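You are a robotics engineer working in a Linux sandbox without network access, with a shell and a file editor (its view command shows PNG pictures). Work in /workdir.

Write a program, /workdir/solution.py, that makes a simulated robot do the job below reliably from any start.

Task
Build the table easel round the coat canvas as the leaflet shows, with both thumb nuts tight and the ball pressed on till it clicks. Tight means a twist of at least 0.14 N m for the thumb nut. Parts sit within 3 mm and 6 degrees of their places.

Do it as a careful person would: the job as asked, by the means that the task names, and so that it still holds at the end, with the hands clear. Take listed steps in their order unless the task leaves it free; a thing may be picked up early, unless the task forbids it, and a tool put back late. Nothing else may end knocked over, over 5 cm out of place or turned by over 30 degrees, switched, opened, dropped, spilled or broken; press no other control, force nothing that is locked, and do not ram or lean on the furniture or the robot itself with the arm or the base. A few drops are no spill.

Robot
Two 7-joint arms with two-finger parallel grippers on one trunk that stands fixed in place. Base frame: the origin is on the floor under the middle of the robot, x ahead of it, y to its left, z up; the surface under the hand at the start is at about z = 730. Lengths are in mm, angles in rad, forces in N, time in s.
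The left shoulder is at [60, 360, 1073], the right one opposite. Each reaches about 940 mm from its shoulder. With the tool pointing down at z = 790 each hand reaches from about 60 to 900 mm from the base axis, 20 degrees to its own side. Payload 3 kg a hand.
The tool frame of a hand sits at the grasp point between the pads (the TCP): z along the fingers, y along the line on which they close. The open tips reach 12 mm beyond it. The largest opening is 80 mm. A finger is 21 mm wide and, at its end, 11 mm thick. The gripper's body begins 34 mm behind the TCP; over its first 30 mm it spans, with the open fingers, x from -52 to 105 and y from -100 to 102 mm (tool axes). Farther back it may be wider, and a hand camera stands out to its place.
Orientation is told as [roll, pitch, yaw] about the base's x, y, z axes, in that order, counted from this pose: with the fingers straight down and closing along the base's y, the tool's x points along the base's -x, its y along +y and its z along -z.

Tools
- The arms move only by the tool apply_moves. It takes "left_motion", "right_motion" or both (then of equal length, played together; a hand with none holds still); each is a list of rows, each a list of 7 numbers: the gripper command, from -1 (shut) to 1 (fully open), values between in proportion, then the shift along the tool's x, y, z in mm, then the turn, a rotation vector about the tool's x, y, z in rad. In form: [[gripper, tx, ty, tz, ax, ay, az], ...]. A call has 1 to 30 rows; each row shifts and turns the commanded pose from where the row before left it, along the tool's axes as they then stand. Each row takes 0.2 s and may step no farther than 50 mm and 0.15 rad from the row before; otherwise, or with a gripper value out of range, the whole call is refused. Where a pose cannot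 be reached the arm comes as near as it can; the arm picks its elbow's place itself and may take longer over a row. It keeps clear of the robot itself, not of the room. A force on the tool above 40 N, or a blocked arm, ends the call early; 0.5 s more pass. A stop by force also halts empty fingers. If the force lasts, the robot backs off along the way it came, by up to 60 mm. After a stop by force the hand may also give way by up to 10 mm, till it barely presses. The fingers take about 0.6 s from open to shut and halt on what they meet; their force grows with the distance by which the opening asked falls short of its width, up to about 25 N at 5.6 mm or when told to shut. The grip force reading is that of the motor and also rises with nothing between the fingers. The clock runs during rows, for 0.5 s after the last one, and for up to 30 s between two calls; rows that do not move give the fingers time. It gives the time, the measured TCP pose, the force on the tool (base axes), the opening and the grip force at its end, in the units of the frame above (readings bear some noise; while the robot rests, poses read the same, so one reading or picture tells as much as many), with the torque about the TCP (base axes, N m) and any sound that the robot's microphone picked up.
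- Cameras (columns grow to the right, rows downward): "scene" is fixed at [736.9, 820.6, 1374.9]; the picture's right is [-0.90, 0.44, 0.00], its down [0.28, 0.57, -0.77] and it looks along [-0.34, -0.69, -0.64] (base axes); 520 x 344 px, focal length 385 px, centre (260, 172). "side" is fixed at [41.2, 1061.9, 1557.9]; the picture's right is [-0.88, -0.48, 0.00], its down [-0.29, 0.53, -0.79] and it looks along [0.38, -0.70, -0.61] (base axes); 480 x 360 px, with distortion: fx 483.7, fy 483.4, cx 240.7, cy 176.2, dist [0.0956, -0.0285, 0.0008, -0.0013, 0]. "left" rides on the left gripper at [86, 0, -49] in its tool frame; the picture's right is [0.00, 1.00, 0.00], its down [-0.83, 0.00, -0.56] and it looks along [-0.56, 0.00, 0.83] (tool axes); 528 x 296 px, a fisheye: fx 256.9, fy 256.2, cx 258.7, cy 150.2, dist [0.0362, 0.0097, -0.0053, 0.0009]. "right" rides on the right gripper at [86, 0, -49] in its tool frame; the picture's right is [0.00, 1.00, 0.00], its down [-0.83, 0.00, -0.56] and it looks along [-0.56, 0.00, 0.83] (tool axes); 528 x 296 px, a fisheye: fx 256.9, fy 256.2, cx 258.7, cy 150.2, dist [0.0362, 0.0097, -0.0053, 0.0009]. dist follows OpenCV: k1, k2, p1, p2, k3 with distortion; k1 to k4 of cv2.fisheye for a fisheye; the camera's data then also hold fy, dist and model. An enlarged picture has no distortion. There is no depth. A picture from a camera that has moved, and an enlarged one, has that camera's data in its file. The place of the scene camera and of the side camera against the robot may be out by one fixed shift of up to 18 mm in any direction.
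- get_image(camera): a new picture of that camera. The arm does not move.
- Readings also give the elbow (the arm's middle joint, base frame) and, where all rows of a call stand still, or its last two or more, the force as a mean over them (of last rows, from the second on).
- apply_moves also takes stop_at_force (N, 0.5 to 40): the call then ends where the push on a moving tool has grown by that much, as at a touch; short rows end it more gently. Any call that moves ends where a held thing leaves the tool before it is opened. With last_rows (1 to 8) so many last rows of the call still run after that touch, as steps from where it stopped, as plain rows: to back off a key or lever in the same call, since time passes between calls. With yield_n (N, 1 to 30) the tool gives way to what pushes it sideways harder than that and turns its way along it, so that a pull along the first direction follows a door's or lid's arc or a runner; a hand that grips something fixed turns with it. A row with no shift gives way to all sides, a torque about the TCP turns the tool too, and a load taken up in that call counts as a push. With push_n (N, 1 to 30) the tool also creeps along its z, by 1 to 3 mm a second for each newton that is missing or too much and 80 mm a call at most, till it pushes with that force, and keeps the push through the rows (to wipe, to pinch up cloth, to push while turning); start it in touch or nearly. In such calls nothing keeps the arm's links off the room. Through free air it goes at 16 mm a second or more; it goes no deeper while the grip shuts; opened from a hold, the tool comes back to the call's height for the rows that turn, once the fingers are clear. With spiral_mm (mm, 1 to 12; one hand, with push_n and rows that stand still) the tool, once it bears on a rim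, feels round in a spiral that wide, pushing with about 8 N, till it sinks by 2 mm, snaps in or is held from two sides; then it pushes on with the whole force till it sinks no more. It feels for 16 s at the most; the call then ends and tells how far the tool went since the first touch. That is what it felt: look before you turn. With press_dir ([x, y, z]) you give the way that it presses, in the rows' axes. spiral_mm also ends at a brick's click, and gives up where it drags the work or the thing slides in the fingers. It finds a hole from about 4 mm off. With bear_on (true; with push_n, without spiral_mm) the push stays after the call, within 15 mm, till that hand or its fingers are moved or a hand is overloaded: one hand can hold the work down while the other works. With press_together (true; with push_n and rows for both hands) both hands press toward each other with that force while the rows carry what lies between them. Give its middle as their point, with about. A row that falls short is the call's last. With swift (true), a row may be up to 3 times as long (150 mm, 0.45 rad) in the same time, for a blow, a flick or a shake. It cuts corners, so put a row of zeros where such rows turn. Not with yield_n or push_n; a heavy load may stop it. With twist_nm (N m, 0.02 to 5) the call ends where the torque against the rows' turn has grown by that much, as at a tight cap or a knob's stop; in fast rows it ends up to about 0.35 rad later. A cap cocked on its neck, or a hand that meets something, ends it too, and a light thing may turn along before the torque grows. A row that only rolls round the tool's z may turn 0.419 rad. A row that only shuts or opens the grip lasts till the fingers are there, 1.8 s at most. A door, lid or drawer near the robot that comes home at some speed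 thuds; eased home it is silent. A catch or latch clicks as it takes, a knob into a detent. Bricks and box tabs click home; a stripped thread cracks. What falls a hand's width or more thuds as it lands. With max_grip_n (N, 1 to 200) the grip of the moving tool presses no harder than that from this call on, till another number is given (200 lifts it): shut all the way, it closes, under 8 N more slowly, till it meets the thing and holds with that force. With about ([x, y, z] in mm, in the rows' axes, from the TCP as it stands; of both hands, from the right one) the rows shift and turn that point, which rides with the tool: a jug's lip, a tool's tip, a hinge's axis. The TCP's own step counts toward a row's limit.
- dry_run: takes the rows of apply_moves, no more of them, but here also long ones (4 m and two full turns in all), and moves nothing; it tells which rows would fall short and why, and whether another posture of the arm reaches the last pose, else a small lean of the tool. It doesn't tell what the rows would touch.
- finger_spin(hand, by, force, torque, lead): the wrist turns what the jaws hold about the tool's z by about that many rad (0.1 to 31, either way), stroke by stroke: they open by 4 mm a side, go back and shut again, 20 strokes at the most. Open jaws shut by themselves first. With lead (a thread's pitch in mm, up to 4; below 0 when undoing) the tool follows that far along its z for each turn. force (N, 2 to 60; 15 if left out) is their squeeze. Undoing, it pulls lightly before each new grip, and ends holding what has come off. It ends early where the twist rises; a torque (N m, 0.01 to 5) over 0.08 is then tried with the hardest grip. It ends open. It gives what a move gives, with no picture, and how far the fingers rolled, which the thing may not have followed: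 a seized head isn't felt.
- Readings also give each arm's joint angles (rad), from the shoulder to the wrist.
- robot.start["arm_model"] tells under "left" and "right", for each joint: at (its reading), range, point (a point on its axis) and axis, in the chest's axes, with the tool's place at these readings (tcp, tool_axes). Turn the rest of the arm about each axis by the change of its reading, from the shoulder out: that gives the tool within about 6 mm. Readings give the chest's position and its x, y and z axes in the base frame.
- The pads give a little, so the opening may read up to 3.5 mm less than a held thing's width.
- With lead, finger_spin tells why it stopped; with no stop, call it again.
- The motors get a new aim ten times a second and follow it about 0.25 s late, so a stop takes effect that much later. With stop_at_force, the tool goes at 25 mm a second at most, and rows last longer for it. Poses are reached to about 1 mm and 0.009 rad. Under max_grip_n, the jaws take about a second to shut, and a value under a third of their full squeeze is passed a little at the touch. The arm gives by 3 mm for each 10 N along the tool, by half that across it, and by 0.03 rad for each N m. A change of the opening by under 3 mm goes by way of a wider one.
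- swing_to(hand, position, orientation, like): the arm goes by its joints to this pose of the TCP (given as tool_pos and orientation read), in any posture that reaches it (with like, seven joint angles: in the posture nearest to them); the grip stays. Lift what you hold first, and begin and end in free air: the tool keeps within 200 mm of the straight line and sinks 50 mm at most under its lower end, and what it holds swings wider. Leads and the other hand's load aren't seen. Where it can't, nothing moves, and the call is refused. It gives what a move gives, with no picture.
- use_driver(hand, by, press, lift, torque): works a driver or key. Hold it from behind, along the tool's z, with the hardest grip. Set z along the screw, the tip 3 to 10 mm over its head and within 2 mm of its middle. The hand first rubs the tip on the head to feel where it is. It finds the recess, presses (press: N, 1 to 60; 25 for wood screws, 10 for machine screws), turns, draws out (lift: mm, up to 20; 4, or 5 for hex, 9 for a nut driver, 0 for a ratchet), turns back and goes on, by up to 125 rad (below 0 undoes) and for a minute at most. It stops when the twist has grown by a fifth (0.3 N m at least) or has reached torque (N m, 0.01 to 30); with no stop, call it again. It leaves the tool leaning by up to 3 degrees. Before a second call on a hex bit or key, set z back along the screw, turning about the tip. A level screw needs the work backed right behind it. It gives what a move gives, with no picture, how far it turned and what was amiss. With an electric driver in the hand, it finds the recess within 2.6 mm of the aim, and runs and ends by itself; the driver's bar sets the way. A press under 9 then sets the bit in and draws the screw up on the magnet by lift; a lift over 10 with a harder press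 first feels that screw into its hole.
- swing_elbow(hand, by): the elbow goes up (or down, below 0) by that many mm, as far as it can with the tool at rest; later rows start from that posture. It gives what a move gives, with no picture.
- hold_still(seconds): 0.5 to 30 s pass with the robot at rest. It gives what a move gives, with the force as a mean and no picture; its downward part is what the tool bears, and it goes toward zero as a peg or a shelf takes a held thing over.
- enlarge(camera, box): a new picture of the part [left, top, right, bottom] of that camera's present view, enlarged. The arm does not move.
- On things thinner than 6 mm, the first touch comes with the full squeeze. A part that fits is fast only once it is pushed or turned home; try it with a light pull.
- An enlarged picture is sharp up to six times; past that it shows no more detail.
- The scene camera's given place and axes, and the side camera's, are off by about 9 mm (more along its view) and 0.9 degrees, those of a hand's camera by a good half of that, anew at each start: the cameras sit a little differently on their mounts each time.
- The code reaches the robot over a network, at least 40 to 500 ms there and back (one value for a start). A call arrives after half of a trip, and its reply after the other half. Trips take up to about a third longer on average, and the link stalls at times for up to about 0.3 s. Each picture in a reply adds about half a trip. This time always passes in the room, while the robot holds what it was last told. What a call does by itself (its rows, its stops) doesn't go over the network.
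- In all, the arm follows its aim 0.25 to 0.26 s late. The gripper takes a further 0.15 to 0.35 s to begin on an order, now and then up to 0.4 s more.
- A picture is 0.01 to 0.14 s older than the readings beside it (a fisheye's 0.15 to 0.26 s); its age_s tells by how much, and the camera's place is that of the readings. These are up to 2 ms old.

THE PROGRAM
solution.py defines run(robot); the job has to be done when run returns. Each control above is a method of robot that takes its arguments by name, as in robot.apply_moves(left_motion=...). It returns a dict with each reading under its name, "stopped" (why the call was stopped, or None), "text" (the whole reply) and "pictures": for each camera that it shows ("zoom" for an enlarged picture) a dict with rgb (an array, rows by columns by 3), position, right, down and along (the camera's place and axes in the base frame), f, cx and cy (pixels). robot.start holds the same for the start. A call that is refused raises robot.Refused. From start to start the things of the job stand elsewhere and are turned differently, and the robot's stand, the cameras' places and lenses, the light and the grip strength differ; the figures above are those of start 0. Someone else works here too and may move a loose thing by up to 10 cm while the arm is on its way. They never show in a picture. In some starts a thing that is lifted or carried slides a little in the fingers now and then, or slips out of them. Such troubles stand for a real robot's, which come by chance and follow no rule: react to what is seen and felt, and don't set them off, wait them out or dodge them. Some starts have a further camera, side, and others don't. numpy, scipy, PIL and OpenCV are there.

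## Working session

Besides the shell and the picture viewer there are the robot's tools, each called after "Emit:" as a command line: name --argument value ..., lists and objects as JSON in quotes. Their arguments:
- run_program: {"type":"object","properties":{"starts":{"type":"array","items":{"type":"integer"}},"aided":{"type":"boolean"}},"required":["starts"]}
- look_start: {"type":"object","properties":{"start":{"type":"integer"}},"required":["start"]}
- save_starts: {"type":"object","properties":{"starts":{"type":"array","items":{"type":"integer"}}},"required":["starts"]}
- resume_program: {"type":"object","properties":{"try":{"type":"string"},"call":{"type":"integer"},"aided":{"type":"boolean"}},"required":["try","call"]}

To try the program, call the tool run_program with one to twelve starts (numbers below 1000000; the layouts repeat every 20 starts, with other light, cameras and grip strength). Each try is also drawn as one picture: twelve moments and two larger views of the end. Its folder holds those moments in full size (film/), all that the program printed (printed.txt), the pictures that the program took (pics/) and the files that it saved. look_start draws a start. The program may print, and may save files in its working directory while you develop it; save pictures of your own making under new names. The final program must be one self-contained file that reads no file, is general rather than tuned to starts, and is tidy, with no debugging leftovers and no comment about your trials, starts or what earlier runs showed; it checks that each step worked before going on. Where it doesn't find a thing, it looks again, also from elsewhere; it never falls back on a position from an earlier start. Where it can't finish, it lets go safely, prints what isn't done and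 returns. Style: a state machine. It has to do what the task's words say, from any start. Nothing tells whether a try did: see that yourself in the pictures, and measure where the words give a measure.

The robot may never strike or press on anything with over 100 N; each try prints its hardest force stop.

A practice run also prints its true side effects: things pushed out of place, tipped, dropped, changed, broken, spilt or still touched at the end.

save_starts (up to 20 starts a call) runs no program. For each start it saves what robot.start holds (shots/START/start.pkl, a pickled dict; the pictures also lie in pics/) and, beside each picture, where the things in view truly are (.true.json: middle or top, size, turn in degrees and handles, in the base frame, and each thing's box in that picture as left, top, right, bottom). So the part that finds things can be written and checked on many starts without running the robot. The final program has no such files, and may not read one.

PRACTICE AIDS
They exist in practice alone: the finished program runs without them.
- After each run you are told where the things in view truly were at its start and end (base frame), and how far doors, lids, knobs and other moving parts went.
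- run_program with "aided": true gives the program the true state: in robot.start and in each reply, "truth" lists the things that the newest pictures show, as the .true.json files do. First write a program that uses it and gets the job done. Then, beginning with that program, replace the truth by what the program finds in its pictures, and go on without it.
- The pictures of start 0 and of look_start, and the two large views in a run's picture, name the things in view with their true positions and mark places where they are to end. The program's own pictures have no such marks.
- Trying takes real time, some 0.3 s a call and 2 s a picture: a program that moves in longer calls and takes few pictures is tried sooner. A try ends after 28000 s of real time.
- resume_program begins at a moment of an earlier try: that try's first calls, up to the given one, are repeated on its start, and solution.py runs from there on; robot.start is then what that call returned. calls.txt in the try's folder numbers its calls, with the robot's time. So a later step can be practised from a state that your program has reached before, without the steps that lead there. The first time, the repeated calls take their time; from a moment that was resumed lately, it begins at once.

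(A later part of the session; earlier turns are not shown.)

```bash
cd /workdir; cat src/f_search.py; cat dev/harness.py dev/lib.py dev/ed.py dev/lg.sh
```

```text
# ---------------------------------------------------------------------------
# Finding things: by colour and outline first, then by their edges
# ---------------------------------------------------------------------------

MATERIAL = {'box': 'walnut', 'upright': 'beech', 'ledge': 'beech', 'rail': 'beech', 'mast': 'beech',
            'drawer': 'beech', 'clamp': 'walnut', 'ball': 'walnut', 'peg': 'brass', 'nut': 'brass',
            'pot': 'blue', 'brush': 'red'}
# Hue range (degrees in the plane of log red/green and log green/blue) and least saturation.
HUES = {'beech': (28, 78, 0.09), 'walnut': (2, 52, 0.10), 'brass': (60, 135, 0.17), 'blue': (195, 275, 0.13),
        'red': (-25, 60, 0.15)}
MAT_TINT = np.array([-0.30, 0.03, -0.78])      # the mat against the table: two hues and brightness
# The directions, in its own axes, that may point up when a part lies about.
RESTS = {'box': [Z], 'upright': [Y], 'ledge': [Z, -Z, X, -X], 'rail': [Z, -Z, X], 'mast': [X, Y],
         'drawer': [Z, -Z, Y, -Y], 'clamp': [Z - 0.14 * X, 0.15 * X - Z, X, -X, Y, -Y],
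         'ball': [Z, -Z, X, X + Z, X - Z], 'peg': [Z, -Z, X], 'nut': [Z, -Z, X, X + Z],
         'pot': [Z, -Z, X, 2 * Z + X], 'brush': [Z]}
ROUND = {'peg': Z, 'nut': Z, 'ball': Z, 'pot': Z, 'brush': Y}


def ramp(values, low, high):
    return np.clip((values - low) / (high - low), 0, 1)


def tints(view):
    log = np.log(cv2.GaussianBlur(view.rgb.astype(np.float32), (0, 0), 0.8) + 6)
    return np.dstack([log[..., 0] - log[..., 1], log[..., 1] - log[..., 2], log.mean(2)])


def pixel_grid(view, step=1):
    return np.dstack(np.meshgrid(*[np.arange(0, n, step) for n in view.size])).astype(float)


def paint(view, mask, shape, pose, corner=(0, 0)):
    """Mark a shape's outline in a mask whose first pixel is the view's pixel `corner`."""
    for vertices in shape.solids:
        world = apply(pose, vertices)
        if ((world - view.eye) @ view.pose[:3, 2] > 2).any():
            pixels = np.clip(view.project(world) - corner, -2e4, 2e4)
            cv2.fillConvexPoly(mask, cv2.convexHull(np.round(8 * pixels).astype(np.int32)), 1, shift=3)
    return mask


class Colours:
    """How much each pixel of a view looks like each material, where it may show a loose part."""

    def __init__(self, world, view, known):
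        self.view = view
        ground = view.at_height(pixel_grid(view, 4), world.mat.pose[2, 3] - MAT_THICKNESS)
        table = world.on_table(ground) & ((ground - view.eye) @ view.pose[:3, 2] > 0)
        self.free = cv2.resize(table.astype(np.uint8), tuple(view.size), interpolation=cv2.INTER_NEAREST)
        for shape, pose in (*view.screens, *known):
            self.set_aside(shape, pose)
        tint = tints(view)
        on_mat = world.floor(ground) > ground[..., 2] + 1
        whites = (tint[::4, ::4] - on_mat[..., None] * MAT_TINT)[self.free[::4, ::4] > 0]
        white = np.median(whites, 0) if len(whites) > 50 else np.array([0.15, 0.12, 5.1])
        for width in (0.15, 0.08, 0.05, 0.05):
            weight = np.exp(-0.5 * (((whites - white) / (width, width, 0.5)) ** 2).sum(1))
            white = (weight @ whites + 1e-3 * white) / (weight.sum() + 1e-3)
        tint -= white
        hue, depth = np.arctan2(tint[..., 1], tint[..., 0]) / DEG, np.hypot(tint[..., 0], tint[..., 1])
        self.like = {}                     # from 0 to 255
        for material, (low, high, least) in HUES.items():
            off = np.abs(hue - (low + high) / 2)
            likely = ramp(np.minimum(off, np.abs(360 - off)) - (high - low) / 2, 6, -6) * ramp(depth / least, 0.6, 1.4)
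            if material == 'walnut':
                likely *= ramp(tint[..., 2], 0.0, -0.25)
            self.like[material] = (255 * likely).astype(np.uint8)

    def set_aside(self, shape, pose):
        taken = paint(self.view, np.zeros_like(self.free), shape, pose)
        self.free &= 1 - cv2.dilate(taken, np.ones((5, 5), np.uint8))

    def cover(self, kind, pose):
        """Area and colour share (mm^2) within a part's outline, and in a band round it."""
        view, shape = self.view, SHAPES[kind]
        scale = view.scale(apply(pose, shape.centre))
        band, pixels = int(max(3, 4 * scale)), view.project(apply(pose, shape.vertices))
        low = np.clip(pixels.min(0) - band - 2, 0, view.size).astype(int)
        high = np.clip(pixels.max(0) + band + 3, 0, view.size).astype(int)
        if (high <= low).any():
            return np.zeros(4)
        window = np.s_[low[1]:high[1], low[0]:high[0]]
        free, likely = self.free[window] > 0, self.like[MATERIAL[kind]][window] / 255
        if kind in ('drawer', 'box'):
            likely = np.maximum(likely, self.like['brass'][window] / 255)
        outside = 1 - paint(view, np.zeros(free.shape, np.uint8), shape, pose, low)
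        away = cv2.distanceTransform(outside, cv2.DIST_L2, 3)
        inside, round_it = free & (away == 0), free & (away > 1.1) & (away <= band + 1)
        return np.array([inside.sum(), likely[inside].sum(), round_it.sum(), likely[round_it].sum()]) / scale ** 2


def colour_match(kind, pose, colours):
    """Near 1 where the part's colour fills its outline and ends there."""
    area, filled, band, spilt = sum(c.cover(kind, pose) for c in colours)
    return filled / (area + 30) - spilt / (band + 30)


def plan_view(colours, material, points):
    """How much the material shows at a sheet of points, over all views."""
    total, weights = 0, 0.05
    for c in colours:
        pixels = c.view.project_sheet(points)
        steep = unit(c.view.eye - points[::4, ::4])[..., 2].astype(np.float32)
        weight = sample(c.free, pixels) * c.view.contains(pixels) * cv2.resize(steep ** 4, points.shape[1::-1])
        total, weights = total + weight * sample(c.like[material], pixels) / 255, weights + weight
    return (total / weights).astype(np.float32)


def grid_step(kind):
    return 4.0 if SHAPES[kind].radius > 45 else 2.5


@functools.lru_cache(maxsize=None)
def footprints(kind):
    """For each way a part can lie: its pose over its middle, that middle's height, and a template."""
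    shape, step, found = SHAPES[kind], grid_step(kind), []
    middle = shape.cloud.mean(0)
    half = int((shape.radius + 14) / step)
    lifts = (0, 8) if kind in ('upright', 'mast', 'brush') else (0,)      # these may lie on rests
    for rest, (up, lift) in enumerate(itertools.product(RESTS[kind], lifts)):
        upright = kind in ROUND and abs(unit(up) @ ROUND[kind]) > 0.99
        for yaw in np.linspace(0, 2 * np.pi, 1 if upright else 36 if shape.radius > 45 else 12, endpoint=False):
            pose = frame(R=rot(yaw * Z) @ swing(up, Z)) @ frame(-middle)
            mask = np.zeros((2 * half + 1,) * 2, np.uint8)
            for vertices in shape.solids:
                corners = np.round(8 * (apply(pose, vertices)[:, 1::-1] / step + half)).astype(np.int32)
                cv2.fillConvexPoly(mask, cv2.convexHull(corners), 1, shift=3)
            band = cv2.dilate(mask, np.ones((3, 3), np.uint8), iterations=int(8 / step)) - mask
            template = (mask / mask.sum() - band / band.sum()).astype(np.float32)
            found.append((rest, pose, lift - apply(pose, shape.vertices)[:, 2].min(), template))
    return found


def guesses(world, kind, colours, middle, half, places):
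    """Likely poses of a part within a rectangle, in lists that share one place."""
    axes = [np.arange(m - h, m + h, grid_step(kind)) for m, h in zip(middle, half)]
    ground = np.dstack([*np.meshgrid(*axes, indexing='ij'), np.zeros((len(axes[0]), len(axes[1])))])
    ground[..., 2] = cv2.dilate(world.floor(ground), np.ones((5, 5), np.uint8))
    sheets, peaks = {}, []
    for rest, pose, height, template in footprints(kind):
        lift = 4 * round(height / 4)
        if lift not in sheets:
            sheets[lift] = plan_view(colours, MATERIAL[kind], ground + lift * Z)
        scores = cv2.matchTemplate(np.pad(sheets[lift], len(template) // 2), template, cv2.TM_CCORR)
        for _ in range(places):
            i, j = np.unravel_index(scores.argmax(), scores.shape)
            peaks.append((scores[i, j], rest, shifted(pose, ground[i, j] + height * Z)))
            scores[max(i - 7, 0):i + 8, max(j - 7, 0):j + 8] = -1
    found, shape = [], SHAPES[kind]
    for score, rest, pose in sorted(peaks, key=lambda peak: -peak[0]):
        here = apply(pose, shape.centre)
        place = next((p for p in found if np.linalg.norm((p[0] - here)[:2]) < max(18, 0.4 * shape.radius)), None)
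        if not place and len(found) < places and score > 0.25:
            found.append((here, score, [(rest, pose)]))
        elif place and score > 0.65 * place[1]:
            alike = [other for r, other in place[2] if r == rest]
            if len(alike) < 4 and all(gap(other, pose)[1] > 1.0 for other in alike):
                place[2].append((rest, pose))
    return [[pose for _, pose in poses] for _, _, poses in found]


def best_views(views, point, count):
    """The views that show a point largest."""
    seen = [view for view in views if view.contains(view.project(point), 10) and not view.hidden(point[None])[0]]
    return sorted(seen, key=lambda view: -view.scale(point))[:count]


def lookalikes(kind, pose):
    """The pose, and others in which the part would show much the same outline."""
    shape = SHAPES[kind]
    if kind == 'ball':
        return [pose]
    middle = frame(np.median(shape.cloud, 0) if kind == 'drawer' else shape.cloud.mean(0))
    turns = [np.pi * X] if kind in ROUND else [np.pi * X, np.pi * Y, np.pi * Z]
    turns += [np.pi / 2 * Z, -np.pi / 2 * Z] * (kind in ('clamp', 'upright'))
    poses = [pose] + [pose @ middle @ turn(vector) @ inv(middle) for vector in turns]
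    length = np.eye(3)[np.ptp(shape.vertices, axis=0).argmax()]
    return poses + [pose @ frame(d * length) for d in (-6, 6) if shape.radius > 45]


def identify(world, kind, poses, colours, others):
    """Fit each guess of how a part lies; gives the best one's score and pose."""
    shape = SHAPES[kind]
    views = best_views([c.view for c in colours], apply(poses[0], shape.centre), 4)
    others = [(s, T) for s, T in others
              if any(screened(view.eye, apply(poses[0], shape.vertices), [(s, T)]).any() for view in views)]

    def rating(pose):
        share, count = agreement(shape, pose, views, others)
        lift = world.lift(shape, pose)
        return share + colour_match(kind, pose, colours) - 0.05 * max(-lift - 2, lift - 10, 0), share * count

    def ranked(poses, reaches):
        poses = [fit(shape, pose, views, reaches, (6, 6, 5, 0.2, 0.2, 0.25), others) for pose in poses]
        scores, supports = np.array([rating(pose) for pose in poses]).T
        return [(scores[i] / 2, poses[i]) for i in np.argsort(-scores - 0.6 * supports / (supports.max() + 1))]

    poses = [pose for _, pose in ranked(poses, (6, 4, 3, 2, 1.5))]
    poses = [pose for _, pose in ranked(lookalikes(kind, poses[0]) + poses[1:3], (3, 2, 1.5, 1))]
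    return ranked(poses[:2], (1.5, 1, 0.7, 0.7))[0]


def find_parts(world, kinds, views, known, middle, half, hint=None):
    """Look for parts of the listed kinds within a rectangle; gives (kind, pose) of those found.

    known lists the solids that are accounted for; hint is a thing as it was last seen.
    Large parts are settled first.
    """
    known, found = list(known), []
    colours = [Colours(world, view, known) for view in views]
    for group in (('box',), ('drawer', 'ledge'), ('rail', 'upright'), ('mast', 'clamp', 'pot'),
                  ('brush',), ('nut', 'peg', 'ball')):
        wanted, rated = [kind for kind in kinds if kind in group], []
        for kind in set(wanted):
            places = 1 + sum(MATERIAL[other] == MATERIAL[kind] for other in wanted)
            starts = guesses(world, kind, colours, middle, half, places)
            if hint and hint.kind == kind:
                starts = [[hint.pose, *poses] for poses in starts[:1]] + starts[1:] or [[hint.pose]]
            for poses in starts:
                rated.append((*identify(world, kind, poses, colours, known), kind))
        for score, pose, kind in sorted(rated, key=lambda entry: -entry[0]):
            if kind in wanted and score > 0.5 and colour_match(kind, pose, colours) > 0.35:
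                wanted.remove(kind)
                found.append((kind, pose))
                known.append((SHAPES[kind], pose))
                for c in colours:
                    c.set_aside(SHAPES[kind], pose)
    return found


def lay_flat(world, kind, pose, views, others):
    """The nearest pose in which a part lies squarely on the table, if the pictures allow it; else its own."""
    shape, up = SHAPES[kind], pose[2, :3]
    rests = [*unit(RESTS[kind]), *np.eye(3), *-np.eye(3)]
    if kind in ROUND:
        rests = [ROUND[kind], -ROUND[kind], unit(up * (1 - ROUND[kind]))]
    rest = max(rests, key=lambda rest: rest @ up)
    if rest @ up < (0.85 if kind == 'ball' else 0.97):
        return pose
    flat = nudge(pose, apply(pose, shape.centre), np.r_[0, 0, 0, rotvec(swing(pose[:3, :3] @ rest, Z))])
    lift = world.lift(shape, flat)
    flat = fit(shape, shifted(flat, -lift * (lift < 4) * Z), views, (1.5, 1, 0.7),
               (3, 3, 0.2 if lift < 4 else 2, 0.001, 0.001, 0.1), others)
    shares = [agreement(shape, T, views, others, 0.8)[0] for T in (flat, pose)]
    note('lay flat', kind, np.degrees(np.arccos(min(rest @ up, 1))), lift, tuple(shares))  # dev
    return flat if shares[0] > shares[1] - 0.04 else pose


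def find_mat(views):
    """The pose of the one large green rectangle on the table, or None."""
    step = 6.0
    axes = np.arange(0, 1300, step), np.arange(-900, 900, step)
    ground = np.dstack([*np.meshgrid(*axes, indexing='ij'), np.full((len(axes[0]), len(axes[1])), TABLE_HEIGHT)])
    total, weights = 0, 0.01
    for view in views:
        pixels = view.project_sheet(ground)
        free = np.zeros(view.rgb.shape[:2], np.uint8)
        for shape, pose in view.screens:
            paint(view, free, shape, pose)
        weight = view.contains(pixels) * (1.0 - sample(free, pixels))
        tint = sample(tints(view), pixels)
        tint -= np.median(tint[weight > 0], 0)
        total, weights = total + weight * ramp(tint[..., 0], -0.12, -0.24) * (tint[..., 2] < 0), weights + weight
    green, best = (total / weights).astype(np.float32), (0.3, None)
    square = np.dstack(np.meshgrid(*[np.arange(-72, 73) * step] * 2, indexing='ij'))
    for yaw in np.arange(-88, 90, 2) * DEG:
        out = (np.abs(square @ rot(yaw * Z)[:2, :2]) - MAT_HALF).max(2)
        inner, outer = (out < 0) & (out > -25), (out > 0) & (out < 25)
        scores = cv2.filter2D(green, -1, (inner / inner.sum() - outer / outer.sum()).astype(np.float32))
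        if scores.max() > best[0]:
            place = ground[np.unravel_index(scores.argmax(), scores.shape)]
            best = scores.max(), frame(place + MAT_THICKNESS * Z, rot(yaw * Z))
    return best[1]


def face_points(x, *patches):
    """Points on an upright face, for patches given as (y values, z values)."""
    return np.array([(x, y, z) for ys, zs in patches for y in ys for z in zs], float)


# The dark and the blank places of the two printed things.
PRINTS = {
    'leaflet': (apply(PAGE, face_points(0, ((-148, -120, -92), (30, 55, 78)), ((142, 160, 178), (220,)),
                                        ((22, 40, 55), (32,)), ((40,), (55, 70)), ((-80,), (147,)))),
                apply(PAGE, face_points(0, ((-170, -70), (30, 55, 78)), ((142, 160, 178), (197, 250)),
                                        ((0, 80), (32, 70)), ((-108, -52), (147,))))),
    'canvas': (face_points(-8, ((-16, 0, 16), (25, 45, 62)), ((-9, 9), (92, 104))),
               face_points(-8, ((-43, 43), (25, 50, 75, 130)), ((-28, 28), (135,))))}


def find_print(kind, views, around, reach, others=()):
    """The pose of a printed thing that stands within reach (x, y, yaw) of a pose, and its edges' score."""
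    dark, blank = PRINTS[kind]
    signs = np.r_[np.full(len(dark), -1 / len(dark)), np.full(len(blank), 1 / len(blank))]
    shifts = np.array(list(itertools.product(*[np.arange(-r, r + 1, 6.0) for r in reach[:2]], [0])))
    lights = [cv2.GaussianBlur(tints(view)[..., 2], (0, 0), 2.0) for view in views]
    rated = []
    for yaw in np.arange(-reach[2], reach[2] + 1, 3) * DEG:
        points = apply(around, shifts[:, None] + np.vstack([dark, blank]) @ rot(yaw * Z).T)
        scores = 0
        for view, light in zip(views, lights):
            pixels = view.project_sheet(points)
            seen, values = view.contains(pixels), sample(light, pixels)
            mean = (values * seen).sum(1, keepdims=True) / (seen.sum(1, keepdims=True) + 1e-6)
            scores = scores + (np.clip(values - mean, -0.4, 0.4) * seen) @ signs
        rated.append((scores.max(), around @ frame(shifts[scores.argmax()], rot(yaw * Z))))
    shape, fitted = SHAPES[kind], []
    for _, pose in sorted(rated, key=lambda entry: -entry[0])[:3]:
        pose = fit(shape, pose, views, (8, 6, 4, 3, 2, 1.5, 1), (10, 10, 1, 0.002, 0.002, 0.1), others)
        fitted.append((agreement(shape, pose, views, others, 1.0)[0], pose))
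    return max(fitted, key=lambda entry: entry[0])
import resource,pickle,json,os,sys,time,types,traceback,glob
np.set_printoptions(precision=2,suppress=True,linewidth=200)
_D=types.SimpleNamespace(n=0,clock=0.0,log=None,stop=None,t0=time.time(),last=None)
def p6(T): return np.r_[T[:3,3],np.degrees(rotvec(T))].round(2)
def note(*a):
    _D.troubles=getattr(_D,'troubles',0)+(a[0]=='TROUBLE')
    a=[tuple(round(float(y),2) for y in x) if isinstance(x,tuple) and all(isinstance(y,(int,float,np.number)) for y in x) else round(float(x),2) if isinstance(x,(float,np.floating)) else x for x in a]
    with open('log.txt','a') as f: print(f'[{_D.n} {_D.clock:.0f}s]',*a,file=f)
def snap(tag,views,things,others=()):
    ims=[]
    for view in views:
        im=view.rgb[:,:,::-1].copy()
        for sh,T in things:
            for q in visible_edges(sh,T,view,[o for o in others if o[1] is not T])[1]: cv2.circle(im,tuple(int(round(v*16)) for v in q),14,(0,0,255),-1,cv2.LINE_AA,4)
        ims.append(cv2.resize(im[::-1,::-1],(528,528)))
    if ims:
        os.makedirs('snap',exist_ok=True); cv2.imwrite(f'snap/{_D.n:04d}_{tag}.jpg',np.hstack(ims),[1,92])
        for v in views: v._cache={}
        _dump((views,[(next(k for k,s in SHAPES.items() if s is sh),T) for sh,T in things if any(s is sh for s in SHAPES.values())]),f'snap/{_D.n:04d}_{tag}.pkl')
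class _Spy:
    def __init__(s,robot): s._r=robot; s.Refused=robot.Refused; s.start=robot.start
    def __getattr__(s,name):
        f=getattr(s._r,name)
        def call(**k):
            _D.n+=1
            if time.time()-_D.t0>_D.real+200: print('capped'); raise _Stop()
            try: r=f(**k)
            except s.Refused as e: note('REFUSED',name,e); raise
            _D.clock=r.get('clock',_D.clock); _D.last=r
            with open('replies.txt','a') as o:
                print(_D.n,name,{a:(f'{len(b)} rows' if a.endswith('motion') else b) for a,b in k.items()},' | '.join(l for l in r.get('text','').split('\n') if not any(w in l for w in('elbow','chest'))),file=o)
            return r
        return call
class _P(pickle.Pickler):
    def persistent_id(s,o):
        if isinstance(o,_Spy): return ('robot',)
        if isinstance(o,State): return ('state',o.name)
        if isinstance(o,type) and globals().get(o.__name__) is o and o.__module__==State.__module__: return ('class',o.__name__)
        if isinstance(o,Shape):
            for k,v in SHAPES.items():
                if v is o: return ('shape',k)
            if len(o.solids)==8: return ('fingers',int(round(2*(np.abs(o.solids[0][:,1]).max()-12))))
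            if len(o.solids)==len(hand_boxes(10)[0]): return ('hand',int(round(2*np.abs(o.solids[0][:,1]).min())))
        return None
class _Any:
    def __new__(c,*a): return object.__new__(c)
def _dump(o,fn):
    with open(fn,'wb') as f: _P(f).dump(o)
def _load(fn,robot=None):
    class U(pickle.Unpickler):
        def persistent_load(s,p):
            return robot if p[0]=='robot' else State[p[1]] if p[0]=='state' else globals().get(p[1],_Any) if p[0]=='class' else SHAPES[p[1]] if p[0]=='shape' else finger_shape(p[1]) if p[0]=='fingers' else hand_shape(p[1])
    return U(open(fn,'rb')).load()
class _Stop(Exception): pass
def checkpoint(b):
    os.makedirs('ck',exist_ok=True); name=b.step.name.replace(' ','_') if b.step else '-'
    for v in b.views or (): v._cache={}
    st=b.rig.start; b.rig.start=None; _dump(b,f'ck/{_D.n:04d}_{name}_{b.state.name}.pkl'); b.rig.start=st
    note('==',name,b.state.name,f'cpu {time.process_time():.0f} real {time.time()-_D.t0:.0f} mem {resource.getrusage(0).ru_maxrss//1000}')
    if _D.troubles>=_D.most or _D.clock>_D.cap or time.time()-_D.t0>_D.real: print('capped'); raise _Stop()
    if _D.stop and re.search(_D.stop,f'{name} {b.state.name}') and _D.n>_D.n0: raise _Stop()
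import re,ctypes
def _one_thread():
        for n in ('scipy_openblas_set_num_threads64_','scipy_openblas_set_num_threads'):
            try: getattr(ctypes.CDLL(l),n)(1)
            except Exception: pass
_one_thread()
def run(robot):
    cv2.setNumThreads(1)
    cfg=json.load(open('/workdir/dev/cfg.json')); _D.stop=cfg.get('stop'); _D.most=int(cfg.get('most',99)); _D.cap=float(cfg.get('cap',2600)); _D.real=float(cfg.get('real',4000)); spy=_Spy(robot); _D.n0=0
    try:
        if robot.start.get('clock',1)>0.5:
            start=re.search(r'start(\d+)',os.getcwd()).group(1); fn=cfg['resume'][start]
            b=_load(fn,spy); _D.n=_D.n0=int(os.path.basename(fn).split('_')[0]); note('resumed',fn)
            for k in [k for k,v in vars(b).items() if hasattr(Builder,k) or isinstance(v,_Any)]: delattr(b,k)
            for k,v in vars(Builder(types.SimpleNamespace(start=pickle.load(open(f'/workdir/shots/{int(start)%20}/start.pkl','rb'))))).items():
                if k not in vars(b): setattr(b,k,v)
            if cfg.get('state'): b.state=State[cfg['state']]
        else: b=Builder(spy)
        start=re.search(r'start(\d+)',os.getcwd()).group(1)
        if cfg.get('skip'+start): STEPS[:]=[s for s in STEPS if not re.search(cfg['skip'+start],s.name)]
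        if cfg.get('script'): exec(open(cfg['script']).read(),{**globals(),'b':b})
        else: b.run(); checkpoint(b)
    except _Stop: print('stopped as asked')
    except Exception: note(traceback.format_exc()); print(traceback.format_exc()[-600:])
import glob,pickle,sys,time
sys.path.insert(0,'/workdir/dev')
from mont import mont
for _f in sorted(glob.glob('/workdir/src/*.py')): exec(compile(open(_f).read(),_f,'exec'))
np.set_printoptions(precision=2,suppress=True,linewidth=160)
def overlay(view,things,up=1,col=(0,0,255),flip=True,others=(),label=None):
    im=view.rgb[:,:,::-1].copy()
    if up!=1: im=cv2.resize(im,None,fx=up,fy=up,interpolation=cv2.INTER_CUBIC)
    for sh,T in things:
        p,px,n=visible_edges(sh,T,view,others)
        for q in px: cv2.circle(im,tuple(int(round(((v+0.5)*up-0.5)*16)) for v in q),14,col,-1,cv2.LINE_AA,4)
    if flip: im=im[::-1,::-1].copy()
    if label: cv2.putText(im,label,(5,20),0,0.6,(0,255,255),2)
    return im
def p6(T): return np.r_[T[:3,3],np.degrees(rotvec(T))]
def edge_report(sh,T,views,reach=1.2):
    """per straight edge: 3D offset of the real edge from the model's"""
    acc={}
    for v in views:
        p,px,n=visible_edges(sh,T,v)
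        if not len(p): continue
        sc=v.scale(apply(T,sh.centre)); off,st=nearest_edges(v,px,n,reach*sc)
        r=pixel_rates(v,apply(T,p),n)@T[:3,:3]/sc
        for i in range(len(p)):
            j=np.flatnonzero((sh.points==p[i]).all(1))
            if not len(j): continue
            t=np.abs(sh.tangents[j[0]])
            if t.max()<0.99999: continue
            key=tuple('*' if t[a]>0.5 else round(float(p[i,a]),1) for a in range(3))
            acc.setdefault(key,[]).append((*r[i],off[i]/sc,st[i]))
    out=[]
    for k,a in sorted(acc.items(),key=lambda x:str(x[0])):
        a=np.array(a)
        if a[:,4].sum()<5: continue
        s=robust_step(a[:,:3],a[:,3],a[:,4],0.25,np.eye(3)*0.3,np.zeros(3))
        out.append('('+' '.join('*' if k[i]=='*' else f'{k[i]:g}{s[i]:+.1f}' for i in range(3))+')')
    print(' '.join(out))
NAMES={'upright':'easel upright','ledge':'easel ledge','rail':'head rail','mast':'easel mast','drawer':'pencil drawer','clamp':'canvas clamp','ball':'ball finial','peg':'brass peg','nut':'thumb nut','pot':'blue water pot','brush':'short red brush','box':'easel box','canvas':'coat canvas'}
def load_world(run):
    T,C=pickle.load(open(run+'/world.pkl','rb')); w=World()
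    for k,P in T: w.add(k,P)
    w.mat=w.things[0]; cams={}
    for s,(o,st) in zip(SIDES,C): cams[s]=Camera(); cams[s].offset=o; cams[s].stretch=st
    return w,cams
def load_views(run,cams=None):
    out=[]; cams=cams or {s:Camera() for s in SIDES}
    for tag,side,p,arms in pickle.load(open(run+'/log.pkl','rb')):
        v=View(p,cams[side]); v.side=side; v.tag=tag
        v.screens=[((finger_shape if s==side else hand_shape)(round(o)),T) for s,(T,o) in zip(SIDES,arms)]
        out.append(v)
    return out
def vs_truth(s,kind,P):
    c=apply(P,SHAPES[kind].centre)
    t=min([t for t in truth(s) if t['name']==NAMES[kind]],key=lambda t:np.linalg.norm(t['centre']-c))
    return c-t['centre'],np.degrees(np.arccos((P[:3,:3]@(Y if kind=='brush' else Z))[2])),t['tilt']
import json,os
def truth(start):
    out=[]
    for f in ('side','left','right','scene'):
        fn=f'/workdir/shots/{start%20}/pics/000_{f}.true.json'
        if os.path.exists(fn):
            for t in json.load(open(fn))['things']:
                if not any(t['name']==o['name'] and t['centre']==o['centre'] for o in out): out.append(t)
    return out

LIE=rot(np.pi/2*X)
def kit(b):
    def lying(kind,c): return Thing(kind,frame(b+c,LIE)@frame(-SHAPES[kind].centre))
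    return [Thing('mat',frame(b+(-47.5,0,0))),Thing('box',frame(b)),lying('upright',(-172.5,237,15)),lying('upright',(-120.5,237,15)),lying('mast',(87.5,236,17)),Thing('canvas',frame(b+(82.5,-275,0))),Thing('brush',frame(b+(5.5,-225,13)))]
def true_box(start):
    b=np.array([t for t in truth(start) if t['name']=='easel upright'][0]['centre'],float); u=[t['centre'] for t in truth(start) if t['name']=='easel upright']
    b=np.array([np.round((min(x[0] for x in u)+172.5-537.5)/50)*50+537.5,u[0][1]-237,738]); return b
_p6=p6
exec(compile(open('/workdir/dev/harness.py').read(),'harness','exec'))
def note(*a): print(*a)
def snap(*a,**k): pass
def ck(run,pat): return _load(sorted(glob.glob(f'/workdir/runs/{run}*/ck/*{pat}*'))[0])
def snapped(run,pat): return _load(sorted(glob.glob(f'/workdir/runs/{run}*/snap/*{pat}*.pkl'))[0])
def sub_fit(sh,T,views,sel,reach=1.5,radial=None,others=()):
    """3D shift (+ radius change) of the selected edge points"""
    d=np.zeros(4)
    for reach in (2.0,1.2,0.8,0.6):
        J=[];r=[];w=[]
        for v in views:
            p,px,n=visible_edges(sh,T,v,others)
            k=sel(p)
            if k.sum()<3: continue
            p=p[k]; n=n[k]; rad=radial(p) if radial else 0*p
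            W=apply(T,p+d[:3]+d[3]*rad); px=v.project(W); sc=v.scale(W.mean(0))
            off,st=nearest_edges(v,px,n,max(reach*sc,1.5)); ra=pixel_rates(v,W,n)@T[:3,:3]/sc
            J.append(np.c_[ra,(ra*rad).sum(1)]); r.append(off/sc); w.append(st)
        if not J: return None
        d=d+robust_step(np.vstack(J),np.concatenate(r),np.concatenate(w),0.4*reach,np.eye(4)*0.15,d)
    return d.round(2),sum(len(x) for x in r)
def all_views(run,lo=0,hi=9999,tags=('ALIGN','CONFIRM','VERIFY','nut')):
    out=[]
    cks=sorted(glob.glob(f'/workdir/runs/{run}*/ck/*'))
    for f in sorted(glob.glob(f'/workdir/runs/{run}*/snap/*.pkl')):
        n=int(os.path.basename(f)[:4])
        if lo<=n<=hi and any(t in f for t in tags):
            views,th=_load(f); b=_load([c for c in cks if int(os.path.basename(c)[:4])>=n][0])
            for v in views:
                v.side=0 if len(v.screens[0][0].solids)==8 else 1; v.n=n
                v.others=[(t.shape,t.pose) for t in b.world.things if t.kind not in('mat','room','box','leaflet')]
            out+=views
    return out

def crop(v,things,P,k=9,h=220,others=()):
    k=k/v.scale(P); im=overlay(v,things,up=k,flip=False,others=others); c=(v.project(P)*k).astype(int)
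    return np.pad(im,((h,h),(h,h),(0,0)))[c[1]:c[1]+2*h,c[0]:c[0]+2*h][::-1,::-1]
def sub(fn,a,b,n=1):
    fn='/workdir/src/'+fn if '/' not in fn else fn
    s=open(fn).read(); assert s.count(a)>=1,(fn,a[:60]); open(fn,'w').write(s.replace(a,b) if n==0 else s.replace(a,b,n))
def cut(fn,a,b,new):
    """replace from the start of a up to (not including) b; b=None: to the end"""
    fn='/workdir/src/'+fn if '/' not in fn else fn
    s=open(fn).read(); i=s.index(a); j=len(s) if b is None else s.index(b,i+1); open(fn,'w').write(s[:i]+new+s[j:])
#!/bin/bash
# lg.sh RUN [grep-pattern] [width]: compact log
f=/workdir/runs/$1/log.txt; [ -f $f ] || f=$(ls /workdir/runs/$1*/log.txt)
sed -e 's/array(//g; s/\])/]/g; s/np.float64//g; s/  */ /g; s/\[ /[/g; s/ \]/]/g; s/ cpu.*//; s/ [0-9]*s\]/]/; s/\b0\./\./g' $f | grep -E "${2:-.}" | cut -c1-${3:-230}
```

```bash
cd /workdir; cat src/c_vision.py src/b_parts.py
```

```text
# ---------------------------------------------------------------------------
# Pictures, and fitting a shape's edges to them
# ---------------------------------------------------------------------------

TONE = 64
CAMERA_ERROR = (6, 6, 6, 0.012, 0.012, 0.012)          # mm and rad, of a camera on its mount
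VIEW_ERROR = (0.15, 0.15, 0.15, 0.0007, 0.0007, 0.0007)   # of one picture as a whole


class Camera:
    """How a hand's camera differs from what the robot states of it, and how well that is known."""

    def __init__(self):
        self.offset, self.known = np.eye(4), certainty(CAMERA_ERROR)


class View:
    """An undistorted picture with its camera's pose (x right, y down, z along)."""

    def __init__(self, picture, camera):
        self.rgb, self.camera = np.asarray(picture['rgb']), camera
        self.middle = np.array([picture['cx'], picture['cy']], float)
        self.given, self.f = camera_pose(picture), float(picture['f'])
        self.size = np.array(self.rgb.shape[1::-1])
        self.screens = []
        self._cache = {}
        self.correct()

    def correct(self, error=np.zeros(6)):
        self.pose = self.given @ self.camera.offset @ frame(error[:3], rot(error[3:]))

    @property
    def eye(self):
        return self.pose[:3, 3]

    def project(self, points):
        q = (np.asarray(points, float) - self.eye) @ self.pose[:3, :3]
        return self.f * q[..., :2] / np.maximum(q[..., 2:], 1.0) + self.middle

    def project_sheet(self, points):
        """The same for an array of rows and columns, but faster."""
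        K = np.array([[self.f, 0, self.middle[0]], [0, self.f, self.middle[1]], [0, 0, 1]])
        q = cv2.transform(points.astype(np.float32), K @ inv(self.pose)[:3])
        return q[..., :2] / np.maximum(q[..., 2:], 1)

    def ray(self, pixels):
        xy = (np.asarray(pixels, float) - self.middle) / self.f
        return np.concatenate([xy, np.ones_like(xy[..., :1])], -1) @ self.pose[:3, :3].T

    def at_height(self, pixels, z):
        ray = self.ray(pixels)
        return self.eye + ray * (z - self.eye[2]) / ray[..., 2:]

    def scale(self, point):
        """Pixels to the mm at a point."""
        return self.f / np.maximum((point - self.eye) @ self.pose[:3, 2], 20.0)

    def contains(self, pixels, margin=0):
        inside = (pixels >= margin) & (pixels <= self.size - 1 - margin)
        return inside[..., 0] & inside[..., 1]

    def hidden(self, points, others=()):
        """Which points lie behind the hands or the other things."""
        return screened(self.eye, points, [*self.screens, *others])

    def tones(self, blur):
        """The picture smoothed, in steps of 1/TONE."""
        if blur not in self._cache:
            self._cache[blur] = cv2.GaussianBlur(TONE * self.rgb.astype(np.int16), (0, 0), blur)
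        return self._cache[blur]


def screened(eye, points, solids):
    """Which points cannot be seen from eye for the solids, a list of (shape, pose)."""
    hidden = np.zeros(len(points), bool)
    rays = points - eye
    for shape, T in solids if len(points) else ():
        centre = apply(T, shape.centre) - eye
        s = np.clip(rays @ centre / (rays ** 2).sum(1), 0, 1)
        near = np.linalg.norm(s[:, None] * rays - centre, axis=1) < shape.radius
        if near.any():
            back = inv(T)
            hidden[near] |= shape.blocks(apply(back, eye), apply(back, points[near]))
    return hidden


def camera_pose(picture):
    axes = np.column_stack([picture['right'], picture['down'], picture['along']])
    u, _, vt = np.linalg.svd(axes.astype(float))
    return frame(picture['position'], u @ vt)


def sample(image, pixels):
    pixels = pixels.astype(np.float32)
    return cv2.remap(image, pixels[..., 0], pixels[..., 1], cv2.INTER_LINEAR,
                     borderMode=cv2.BORDER_REPLICATE)


def visible_edges(shape, pose, view, others=()):
    """A shape's edge points in a view: in its own axes, as pixels, and their normals."""
    centre = apply(pose, shape.centre)
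    if not view.contains(view.project(centre), -2 * shape.radius * view.scale(centre)):
        return np.zeros((0, 3)), np.zeros((0, 2)), np.zeros((0, 2))
    points, tangents = shape.edges(apply(inv(pose), view.eye))
    world = apply(pose, points)
    pixels = view.project(world)
    along = view.project(world + tangents @ pose[:3, :3].T) - pixels
    keep = view.contains(pixels, 3) & (np.linalg.norm(along, axis=1) > 0.25 * view.scale(pose[:3, 3]))
    keep[keep] = ~view.hidden(world[keep], others)
    along = unit(along[keep])
    return points[keep], pixels[keep], np.column_stack([-along[:, 1], along[:, 0]])


def nearest_edges(view, pixels, normals, reach):
    """Offset (pixels) and strength of the picture's edge across each point."""
    step = max(0.7, reach / 10)
    k = np.arange(-np.ceil(reach / step) - 2, np.ceil(reach / step) + 3) * step
    image = view.tones(0.6 if step < 1 else 1.0 if step < 2 else 1.8)
    across = pixels[:, None] + k[None, :, None] * normals[:, None]
    along = max(1.5, step) * np.column_stack([normals[:, 1], -normals[:, 0]])[:, None]
    profile = sum(sample(image, across + s * along).astype(np.float32) for s in (-1, 0, 1)) / (3 * TONE) + 25
    change = (profile[:, 2:] - profile[:, :-2]) / cv2.blur(profile, (9, 1), borderType=cv2.BORDER_REPLICATE)[:, 1:-1]
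    change = np.linalg.norm(2 * change - change.mean(2, keepdims=True), axis=2)     # colour counts above brightness
    left, mid, right = change[:, :-2], change[:, 1:-1], change[:, 2:]
    merit = np.sqrt(mid) * np.exp(-0.5 * (k[2:-2] / reach) ** 2) * ((mid >= left) & (mid >= right))
    rows, best = np.arange(len(pixels)), merit.argmax(1)
    a, b, c = left[rows, best], mid[rows, best], right[rows, best]
    offset = k[2:-2][best] + step * np.clip(0.5 * (c - a) / np.maximum(2 * b - a - c, 1e-6), -0.5, 0.5)
    return offset, np.where(merit[rows, best] > 0, np.clip((b - 0.025) / 0.15, 0, 1), 0)


def pixel_rates(view, world, normals):
    """How far each pixel moves along its normal for a shift of its point."""
    q = (world - view.eye) @ view.pose[:3, :3]
    slope = -(normals * q[:, :2]).sum(1) / q[:, 2]
    return (view.f / q[:, 2:] * np.column_stack([normals, slope])) @ view.pose[:3, :3].T


def edge_misses(shape, pose, view, reach, others):
    """A shape's visible edge points, the directions in which they miss the picture's edges, by how many mm,
    and how strong and how finely drawn those edges are; None if there are no such points.
    """
    points, pixels, normals = visible_edges(shape, pose, view, others)
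    if not len(points):
        return None
    offset, strength = nearest_edges(view, pixels, normals, max(reach * view.scale(apply(pose, shape.centre)), 1.5))
    world = apply(pose, points)
    scale = view.scale(world)
    return world, pixel_rates(view, world, normals) / scale[:, None], offset / scale, strength, scale


def nudge(pose, centre, step):
    """Shift a pose by step[:3] and turn it about centre by step[3:]."""
    R = rot(step[3:])
    return frame(R @ (pose[:3, 3] - centre) + centre + step[:3], R @ pose[:3, :3])


def difference(shape, pose, other):
    """The nudge about a shape's centre that takes it from the other pose to this one."""
    return np.r_[apply(pose, shape.centre) - apply(other, shape.centre), rotvec(pose @ inv(other))]


def robust_step(J, residual, weight, spread, prior, drift):
    """Weighted least squares that pays little heed to outliers."""
    step = np.zeros(J.shape[1])
    for _ in range(4):
        w = weight / (1 + ((residual - J @ step) / spread) ** 2)
        step = np.linalg.solve((J.T * w) @ J + prior, (J.T * w) @ residual - prior @ drift)
    return step


def fit(shape, pose, views, reaches=(4, 2.5, 1.5, 1, 0.6, 0.6), sigma=(10, 10, 10, 0.3, 0.3, 0.3),
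        others=()):
    """Move a pose till the shape's edges lie on those of the views.

    reaches: how far (mm) edges are sought in each round; sigma: how far the
    pose is expected to be off along and about the three axes, or its certainty.
    """
    first = pose
    prior = sigma if np.ndim(sigma) == 2 else certainty(sigma)
    for reach in reaches:
        centre = apply(pose, shape.centre)
        found = list(filter(None, (edge_misses(shape, pose, view, reach, others) for view in views)))
        if not found:
            break
        world, rates, misses, strength, scale = map(np.concatenate, zip(*found))
        step = robust_step(np.hstack([rates, np.cross(world - centre, rates)]), misses,
                           strength / (0.3 ** 2 + scale ** -2), 0.35 * reach, prior, difference(shape, pose, first))
        pose = nudge(pose, centre, step)
    return pose


def agreement(shape, pose, views, others=(), within=0.5):
    """The share of a shape's visible edges that the views bear out, and their number."""
    found = []
    for view in views:
        points, pixels, normals = visible_edges(shape, pose, view, others)
        if len(points):
            near = max(within * view.scale(apply(pose, shape.centre)), 1.2)
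            offset, strength = nearest_edges(view, pixels, normals, 1.5 * near)
            found.append(np.sqrt(strength) * np.exp(-0.5 * (offset / near) ** 2))
    found = np.concatenate(found) if found else np.zeros(0)
    return found.sum() / (len(found) + 3), len(found)


def lever(offset):
    """Turns a nudge about one point into the same nudge about another, that lies at an offset from it."""
    A = np.eye(6)
    A[:3, 3:] = np.cross(offset, np.eye(3))
    return A


def certainty(sigma, thing=None, axes=None):
    """The weights of a pose's six errors, from how large they may be along and about some axes."""
    A = np.eye(6) if axes is None else np.kron(np.eye(2), axes[:3, :3].T) @ lever(axes[:3, 3] - thing.centre)
    return A.T @ np.diag(1 / np.square(sigma, dtype=float)) @ A


def best_fit(shape, starts, views, others, sigma, margin=0.0):
    """The best of the fits from several starting poses, and its agreement. The first has a head start of margin."""
    fits = [fit(shape, pose, views, (4, 3, 2, 1.5, 1), sigma, others) for pose in starts]
    shares = np.array([agreement(shape, pose, views, others, 0.7)[0] for pose in fits])
    best = shares.argmax() if shares.max() > shares[0] + margin else 0
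    return fits[best], shares[best]


# A thing is at about this place in its parent's axes (or in the base's, if that is None), with this certainty.
Tie = namedtuple('Tie', 'thing parent place weights')


def edge_equations(thing, view, reach, screens):
    """For each edge point of a thing: its rates for errors of the camera and of the thing, its miss and weight."""
    others = [(other.shape, other.pose) for other in screens if other is not thing]
    found = edge_misses(thing.shape, thing.pose, view, reach, others)
    if not found:
        return None
    (world, rates, misses, strength, scale), R = found, view.pose[:3, :3]
    seeing = -np.hstack([rates @ R, np.cross(world - view.eye, rates) @ R])
    J = np.hstack([seeing, seeing, rates, np.cross(world - thing.centre, rates)])
    return J, misses, strength / (0.8 ** 2 + scale ** -2)


def adjust(ties, views, reaches, screens):
    """Fit the tied things, the cameras' mounts and each picture's own small error together."""
    things = list(dict.fromkeys(tie.thing for tie in ties))
    cameras = list(dict.fromkeys(view.camera for view in views))
    at = {key: np.arange(6 * i, 6 * i + 6) for i, key in enumerate([*cameras, *views, *things])}
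    fixed = block_diag(*[camera.known for camera in cameras], *[certainty(VIEW_ERROR)] * len(views),
                       np.zeros((6 * len(things),) * 2))
    moved = np.zeros(len(fixed))
    for reach in reaches:
        prior, pull = fixed.copy(), -fixed @ moved
        for thing, parent, place, weights in ties:
            J = np.zeros((6, len(fixed)))
            J[:, at[thing]] = np.eye(6)
            if parent:
                J[:, at[parent]], place = -lever(thing.centre - parent.centre), parent.pose @ place
            prior += J.T @ weights @ J
            pull -= J.T @ weights @ difference(thing.shape, thing.pose, place)
        blocks = [(np.r_[at[view.camera], at[view], at[thing]], edge_equations(thing, view, reach, screens))
                  for view in views for thing in things]
        step = np.zeros(len(fixed))
        for _ in range(4):
            H, g = prior.copy(), pull.copy()
            for columns, (J, miss, weight) in (block for block in blocks if block[1]):
                weighted = J.T * (weight / (1 + ((miss - J @ step[columns]) / (0.4 * reach)) ** 2))
                H[np.ix_(columns, columns)] += weighted @ J
                g[columns] += weighted @ miss
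            step = np.linalg.solve(H, g)
        moved += step
        for camera in cameras:
            camera.offset = camera.offset @ frame(step[at[camera]][:3], rot(step[at[camera]][3:]))
        for view in views:
            view.correct(moved[at[view]])
        for thing in things:
            thing.pose = nudge(thing.pose, thing.centre, step[at[thing]])
    spread = np.linalg.inv(H)
    for camera in cameras:
        camera.known = np.linalg.inv(spread[np.ix_(at[camera], at[camera])])


def calibrate(things, views, reaches):
    """Find anew how the cameras sit on the hands, from pictures of the mat and of things that rest on it."""
    mat, ties = things[0], []
    for view in views:
        view.camera.known = certainty(CAMERA_ERROR)
    for thing in things:
        tilt = 1e-5 if thing.kind in ('mat', 'box') else 0.03
        ties.append(Tie(thing, None, thing.pose, certainty((20, 20, 20, tilt, tilt, 0.1))))
        if thing.kind == 'box':
            place = inv(mat.pose) @ thing.pose
            ties.append(Tie(thing, mat, shifted(place, -place[2, 3] * Z), certainty((99, 99, 0.1, 9, 9, 9))))
    adjust(ties, views, reaches, [thing for thing in things if thing.kind == 'box'])
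# ---------------------------------------------------------------------------
# The kit. Each part's axes are those of the built easel: x to its back, z up.
# ---------------------------------------------------------------------------

DECK = 36.0                                            # top of the box over the mat
SOCKETS = frame((29.3, 0, 60.3), rot(8 * DEG * Y))     # between the two mouths; the easel leans back
POST_Y = 50.0
RING = (-49.8, -62.0)
CLIP_X, CLIP_Y = -56.5, (-6.0, 40.0)
SLOT_Z = (8.0, 31.0)
MAT_HALF, MAT_THICKNESS = np.array([170.0, 350.0]), 8.0
TABLE = np.array([(-210.0, -915.0), (490.0, 435.0)])   # its corners, from the middle of the mat
PAGE = turn(30 * DEG * Y)                              # how the leaflet leans
PEG_HOLE, SHOULDER, STUD_TOP = 35.7, 138.0, 166.0      # over an upright's foot
PEG_PIN = 17.5


def make_box():
    s = Shape(4.0).block((-77.5, 77.5), (-90, 90), (0, DECK), base=False)
    s.add(Shape(3.0).block((-16, 16), (-75, 75), (-25, 0), base=False), SOCKETS)
    s.step = 2.5
    s.rectangle(-77.5, (-29, 29), SLOT_Z)
    s.lathe([(21.2, DECK), (21.2, DECK + 6.5)], (*RING, 0))
    s.circle((*RING, DECK + 6.5), 17.3).circle((*RING, DECK + 6.5), 21.2)
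    for y, side in itertools.product(CLIP_Y, (-1, 1)):
        across, (middle, inner, lip, outer) = (y - 4, y + 4), CLIP_X + side * np.array([0, 6, 8.5, 11.8])
        s.block((middle, outer), across, (DECK, DECK + 7), edges='')
        s.block((inner, outer), across, (DECK, DECK + 13), edges='')
        s.block((lip, outer), across, (DECK, DECK + 16), edges='').rectangle((lip, outer), across, DECK + 16)
        for edge in across:
            s.line((outer, edge, DECK), (outer, edge, DECK + 16))
    return s.done()


def make_upright():
    s = Shape().block((-7, 7), (-7, 7), (1.5, SHOULDER), base=False)
    s.block((-5.5, 5.5), (-5.5, 5.5), (0, 1.5), edges='').rectangle((-5.5, 5.5), (-5.5, 5.5), 0)
    s.step = 1.5
    s.lathe([(2.55, SHOULDER), (2.55, STUD_TOP - 1), (1.6, STUD_TOP)])
    return s.circle((-7, 0, PEG_HOLE), 2.8, X).circle((7, 0, PEG_HOLE), 2.8, X).done()


def make_ledge():
    s = Shape().block((-38, 13), (-72, 72), (0, 12)).block((-38, -32.3), (-72, 72), (12, 16.7), base=False)
    s.block((-12.8, -8.5), (-38, 38), (12, 16.7), base=False)
    for y in (-POST_Y, POST_Y):
        s.rectangle((-7.5, 7.5), (y - 7.5, y + 7.5), 12)
    return s.done()


def make_rail():
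    s = Shape().block((-13, 13), (-65, 65), (0, 18)).rectangle((-5.5, 5.5), (-9.5, 9.5), 18)
    return s.circle((0, -POST_Y, 18), 3.5).circle((0, POST_Y, 18), 3.5).done()


def make_mast():
    s = Shape().block((-5, 5), (-9, 9), (0, 88), edges='z').lathe([(3.5, 88), (3.5, 96.5), (2.2, 98)])
    return s.rectangle((-3.5, 3.5), (-7.5, 7.5), 0).rectangle((-4, 4), (-8, 8), 88).done()


def make_clamp():
    s = Shape(2.0).block((-37, 11), (-22, 22), (0, 16)).block((-37, -33), (-22, 22), (-6, 0))
    return s.rectangle((-5.5, 5.5), (-9.5, 9.5), 16).done()


def make_drawer():
    s = Shape().block((0, 118.5), (-28, 28), (0, 3), edges='')
    for x, y in (((0, 6), (-28, 28)), ((113, 118.5), (-28, 28)), ((0, 118.5), (-28, -24)), ((0, 118.5), (24, 28))):
        s.block(x, y, (0, 22), edges='')
    s.rectangle((0, 118.5), (-28, 28), 0).rectangle((0, 118.5), (-28, 28), 22).rectangle((6, 113), (-24, 24), 22)
    for x, y in itertools.product((0, 118.5), (-28, 28)):
        s.line((x, y, 0), (x, y, 22))
    s.step = 1.5
    s.lathe([(3.3, 0), (3.3, 7)], (0, 0, 11), -X)
    return s.lathe([(5, 6.5), (6.1, 7.6), (6.1, 12.8), (4.8, 14)], (0, 0, 11), -X).done()


def make_peg():
    s = Shape(1.5).lathe([(1.5, 0), (2.6, 1.9), (2.6, PEG_PIN)])
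    return s.lathe([(6, PEG_PIN), (6.35, PEG_PIN + 0.4), (6.35, 37.2), (4.8, 39)]).done()


def make_nut():
    s = Shape(1.5).lathe([(6.4, 0), (7, 0.6), (7, 3.8)]).lathe([(10.6, 3.8), (11.7, 4.9), (11.7, 12.9), (10.6, 14)])
    return s.circle((0, 0, 14), 3.3).circle((0, 0, 0), 3.3).done()


def make_ball():
    a = np.radians(np.arange(-56, 89, 16))
    s = Shape(1.5).lathe(np.column_stack([11.9 * np.cos(a), 11.8 + 11.9 * np.sin(a)]))
    return s.lathe([(7.5, 0), (7.5, 3)]).circle((0, 0, 0), 3.7).done()


def make_pot():
    s = Shape(2.0).lathe([(16.5, 0), (17.05, 27.8)]).lathe([(17.4, 27.8), (17.4, 30)])
    return s.circle((0, 0, 30), 15.7).circle((0, 0, 30), 17.4).done()


def make_brush():
    s = Shape(2.0).lathe([(2.8, -60), (4.5, -42), (5, -25), (5, 20), (3.8, 40)], axis=Y)
    return s.lathe([(3.8, 40), (3.6, 48), (0.6, 60)], axis=Y).done()


def make_canvas():
    return Shape(5.0).block((-8, 8), (-50, 50), (0, 150)).done()


def make_mat():
    """The work mat with its grey rests; the origin is the middle of its top."""
    (x, y), s = MAT_HALF, Shape(8.0)
    s.rectangle((-x, x), (-y, y), 0)
    for side in (-1, 1):
        s.block((-x, x), (side * y - side, side * y), (-MAT_THICKNESS, 0), edges='')
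        s.block((side * x - side, side * x), (-y, y), (-MAT_THICKNESS, 0), edges='')
    s.step = 4.0
    s.block((-16, 6), (-313, -229), (0, 20), base=False)
    for y in (-140, -170):
        s.block((101, 137), (y - 4, y + 4), (0, 7), base=False)
    for x in (117.5, 142.5):
        s.block((x - 4, x + 4), (-310, -240), (0, 16), base=False)
    for x, y in (*itertools.product((-125, -73), (202, 290)), (135, 210), (135, 270), (53, -205), (53, -251)):
        s.block((x - 12, x + 12), (y - 4, y + 4), (0, 8), edges='')
    for x, y in itertools.product((43.5, 62.5), (-205, -251)):
        s.block((x - 2.5, x + 2.5), (y - 4, y + 4), (8, 15), edges='')
    return s.lathe([(3, 0), (3, 8)], (-74, -299, 0)).done()


def make_leaflet():
    """The leaflet on its stand; the origin is on the table, under the middle of its lower edge."""
    page = Shape(10.0).block((0, 4), (-210, 210), (6, 306), edges='').rectangle(0, (-210, 210), (6, 306))
    for z in (14.5, 102, 189, 276.5):
        page.line((0, -201, z), (0, 201, z))
    for y, z in ((-201.5, 14.5), (-121, 102), (-40.3, 14.5), (40.3, 102), (121, 14.5), (201.5, 14.5)):
        page.line((0, y, z), (0, y, 276.5))
    page.step = 3.0
    page.rectangle(0, (-158, -83), (23, 85))
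    return Shape().add(page, PAGE).block((0, 190), (-210, 210), (0, 4), edges='').done(9.0)


def make_room():
    """The walls and the shelf round the table, in the mat's axes."""
    s = Shape().block((TABLE[1][0], TABLE[1][0] + 1), (TABLE[0][1], TABLE[1][1]), (0, 700), edges='')
    s.block((-400, TABLE[1][0]), (TABLE[0][1] - 1, TABLE[0][1]), (0, 700), edges='')
    return s.block((80, TABLE[1][0]), (TABLE[1][1] + 10, TABLE[1][1] + 200), (0, 700), edges='').done(30.0)


SHAPES = {'mat': make_mat(), 'leaflet': make_leaflet(), 'room': make_room(),
          'box': make_box(), 'upright': make_upright(), 'ledge': make_ledge(), 'rail': make_rail(),
          'mast': make_mast(), 'clamp': make_clamp(), 'drawer': make_drawer(), 'peg': make_peg(),
          'nut': make_nut(), 'ball': make_ball(), 'pot': make_pot(), 'brush': make_brush(),
          'canvas': make_canvas()}
```

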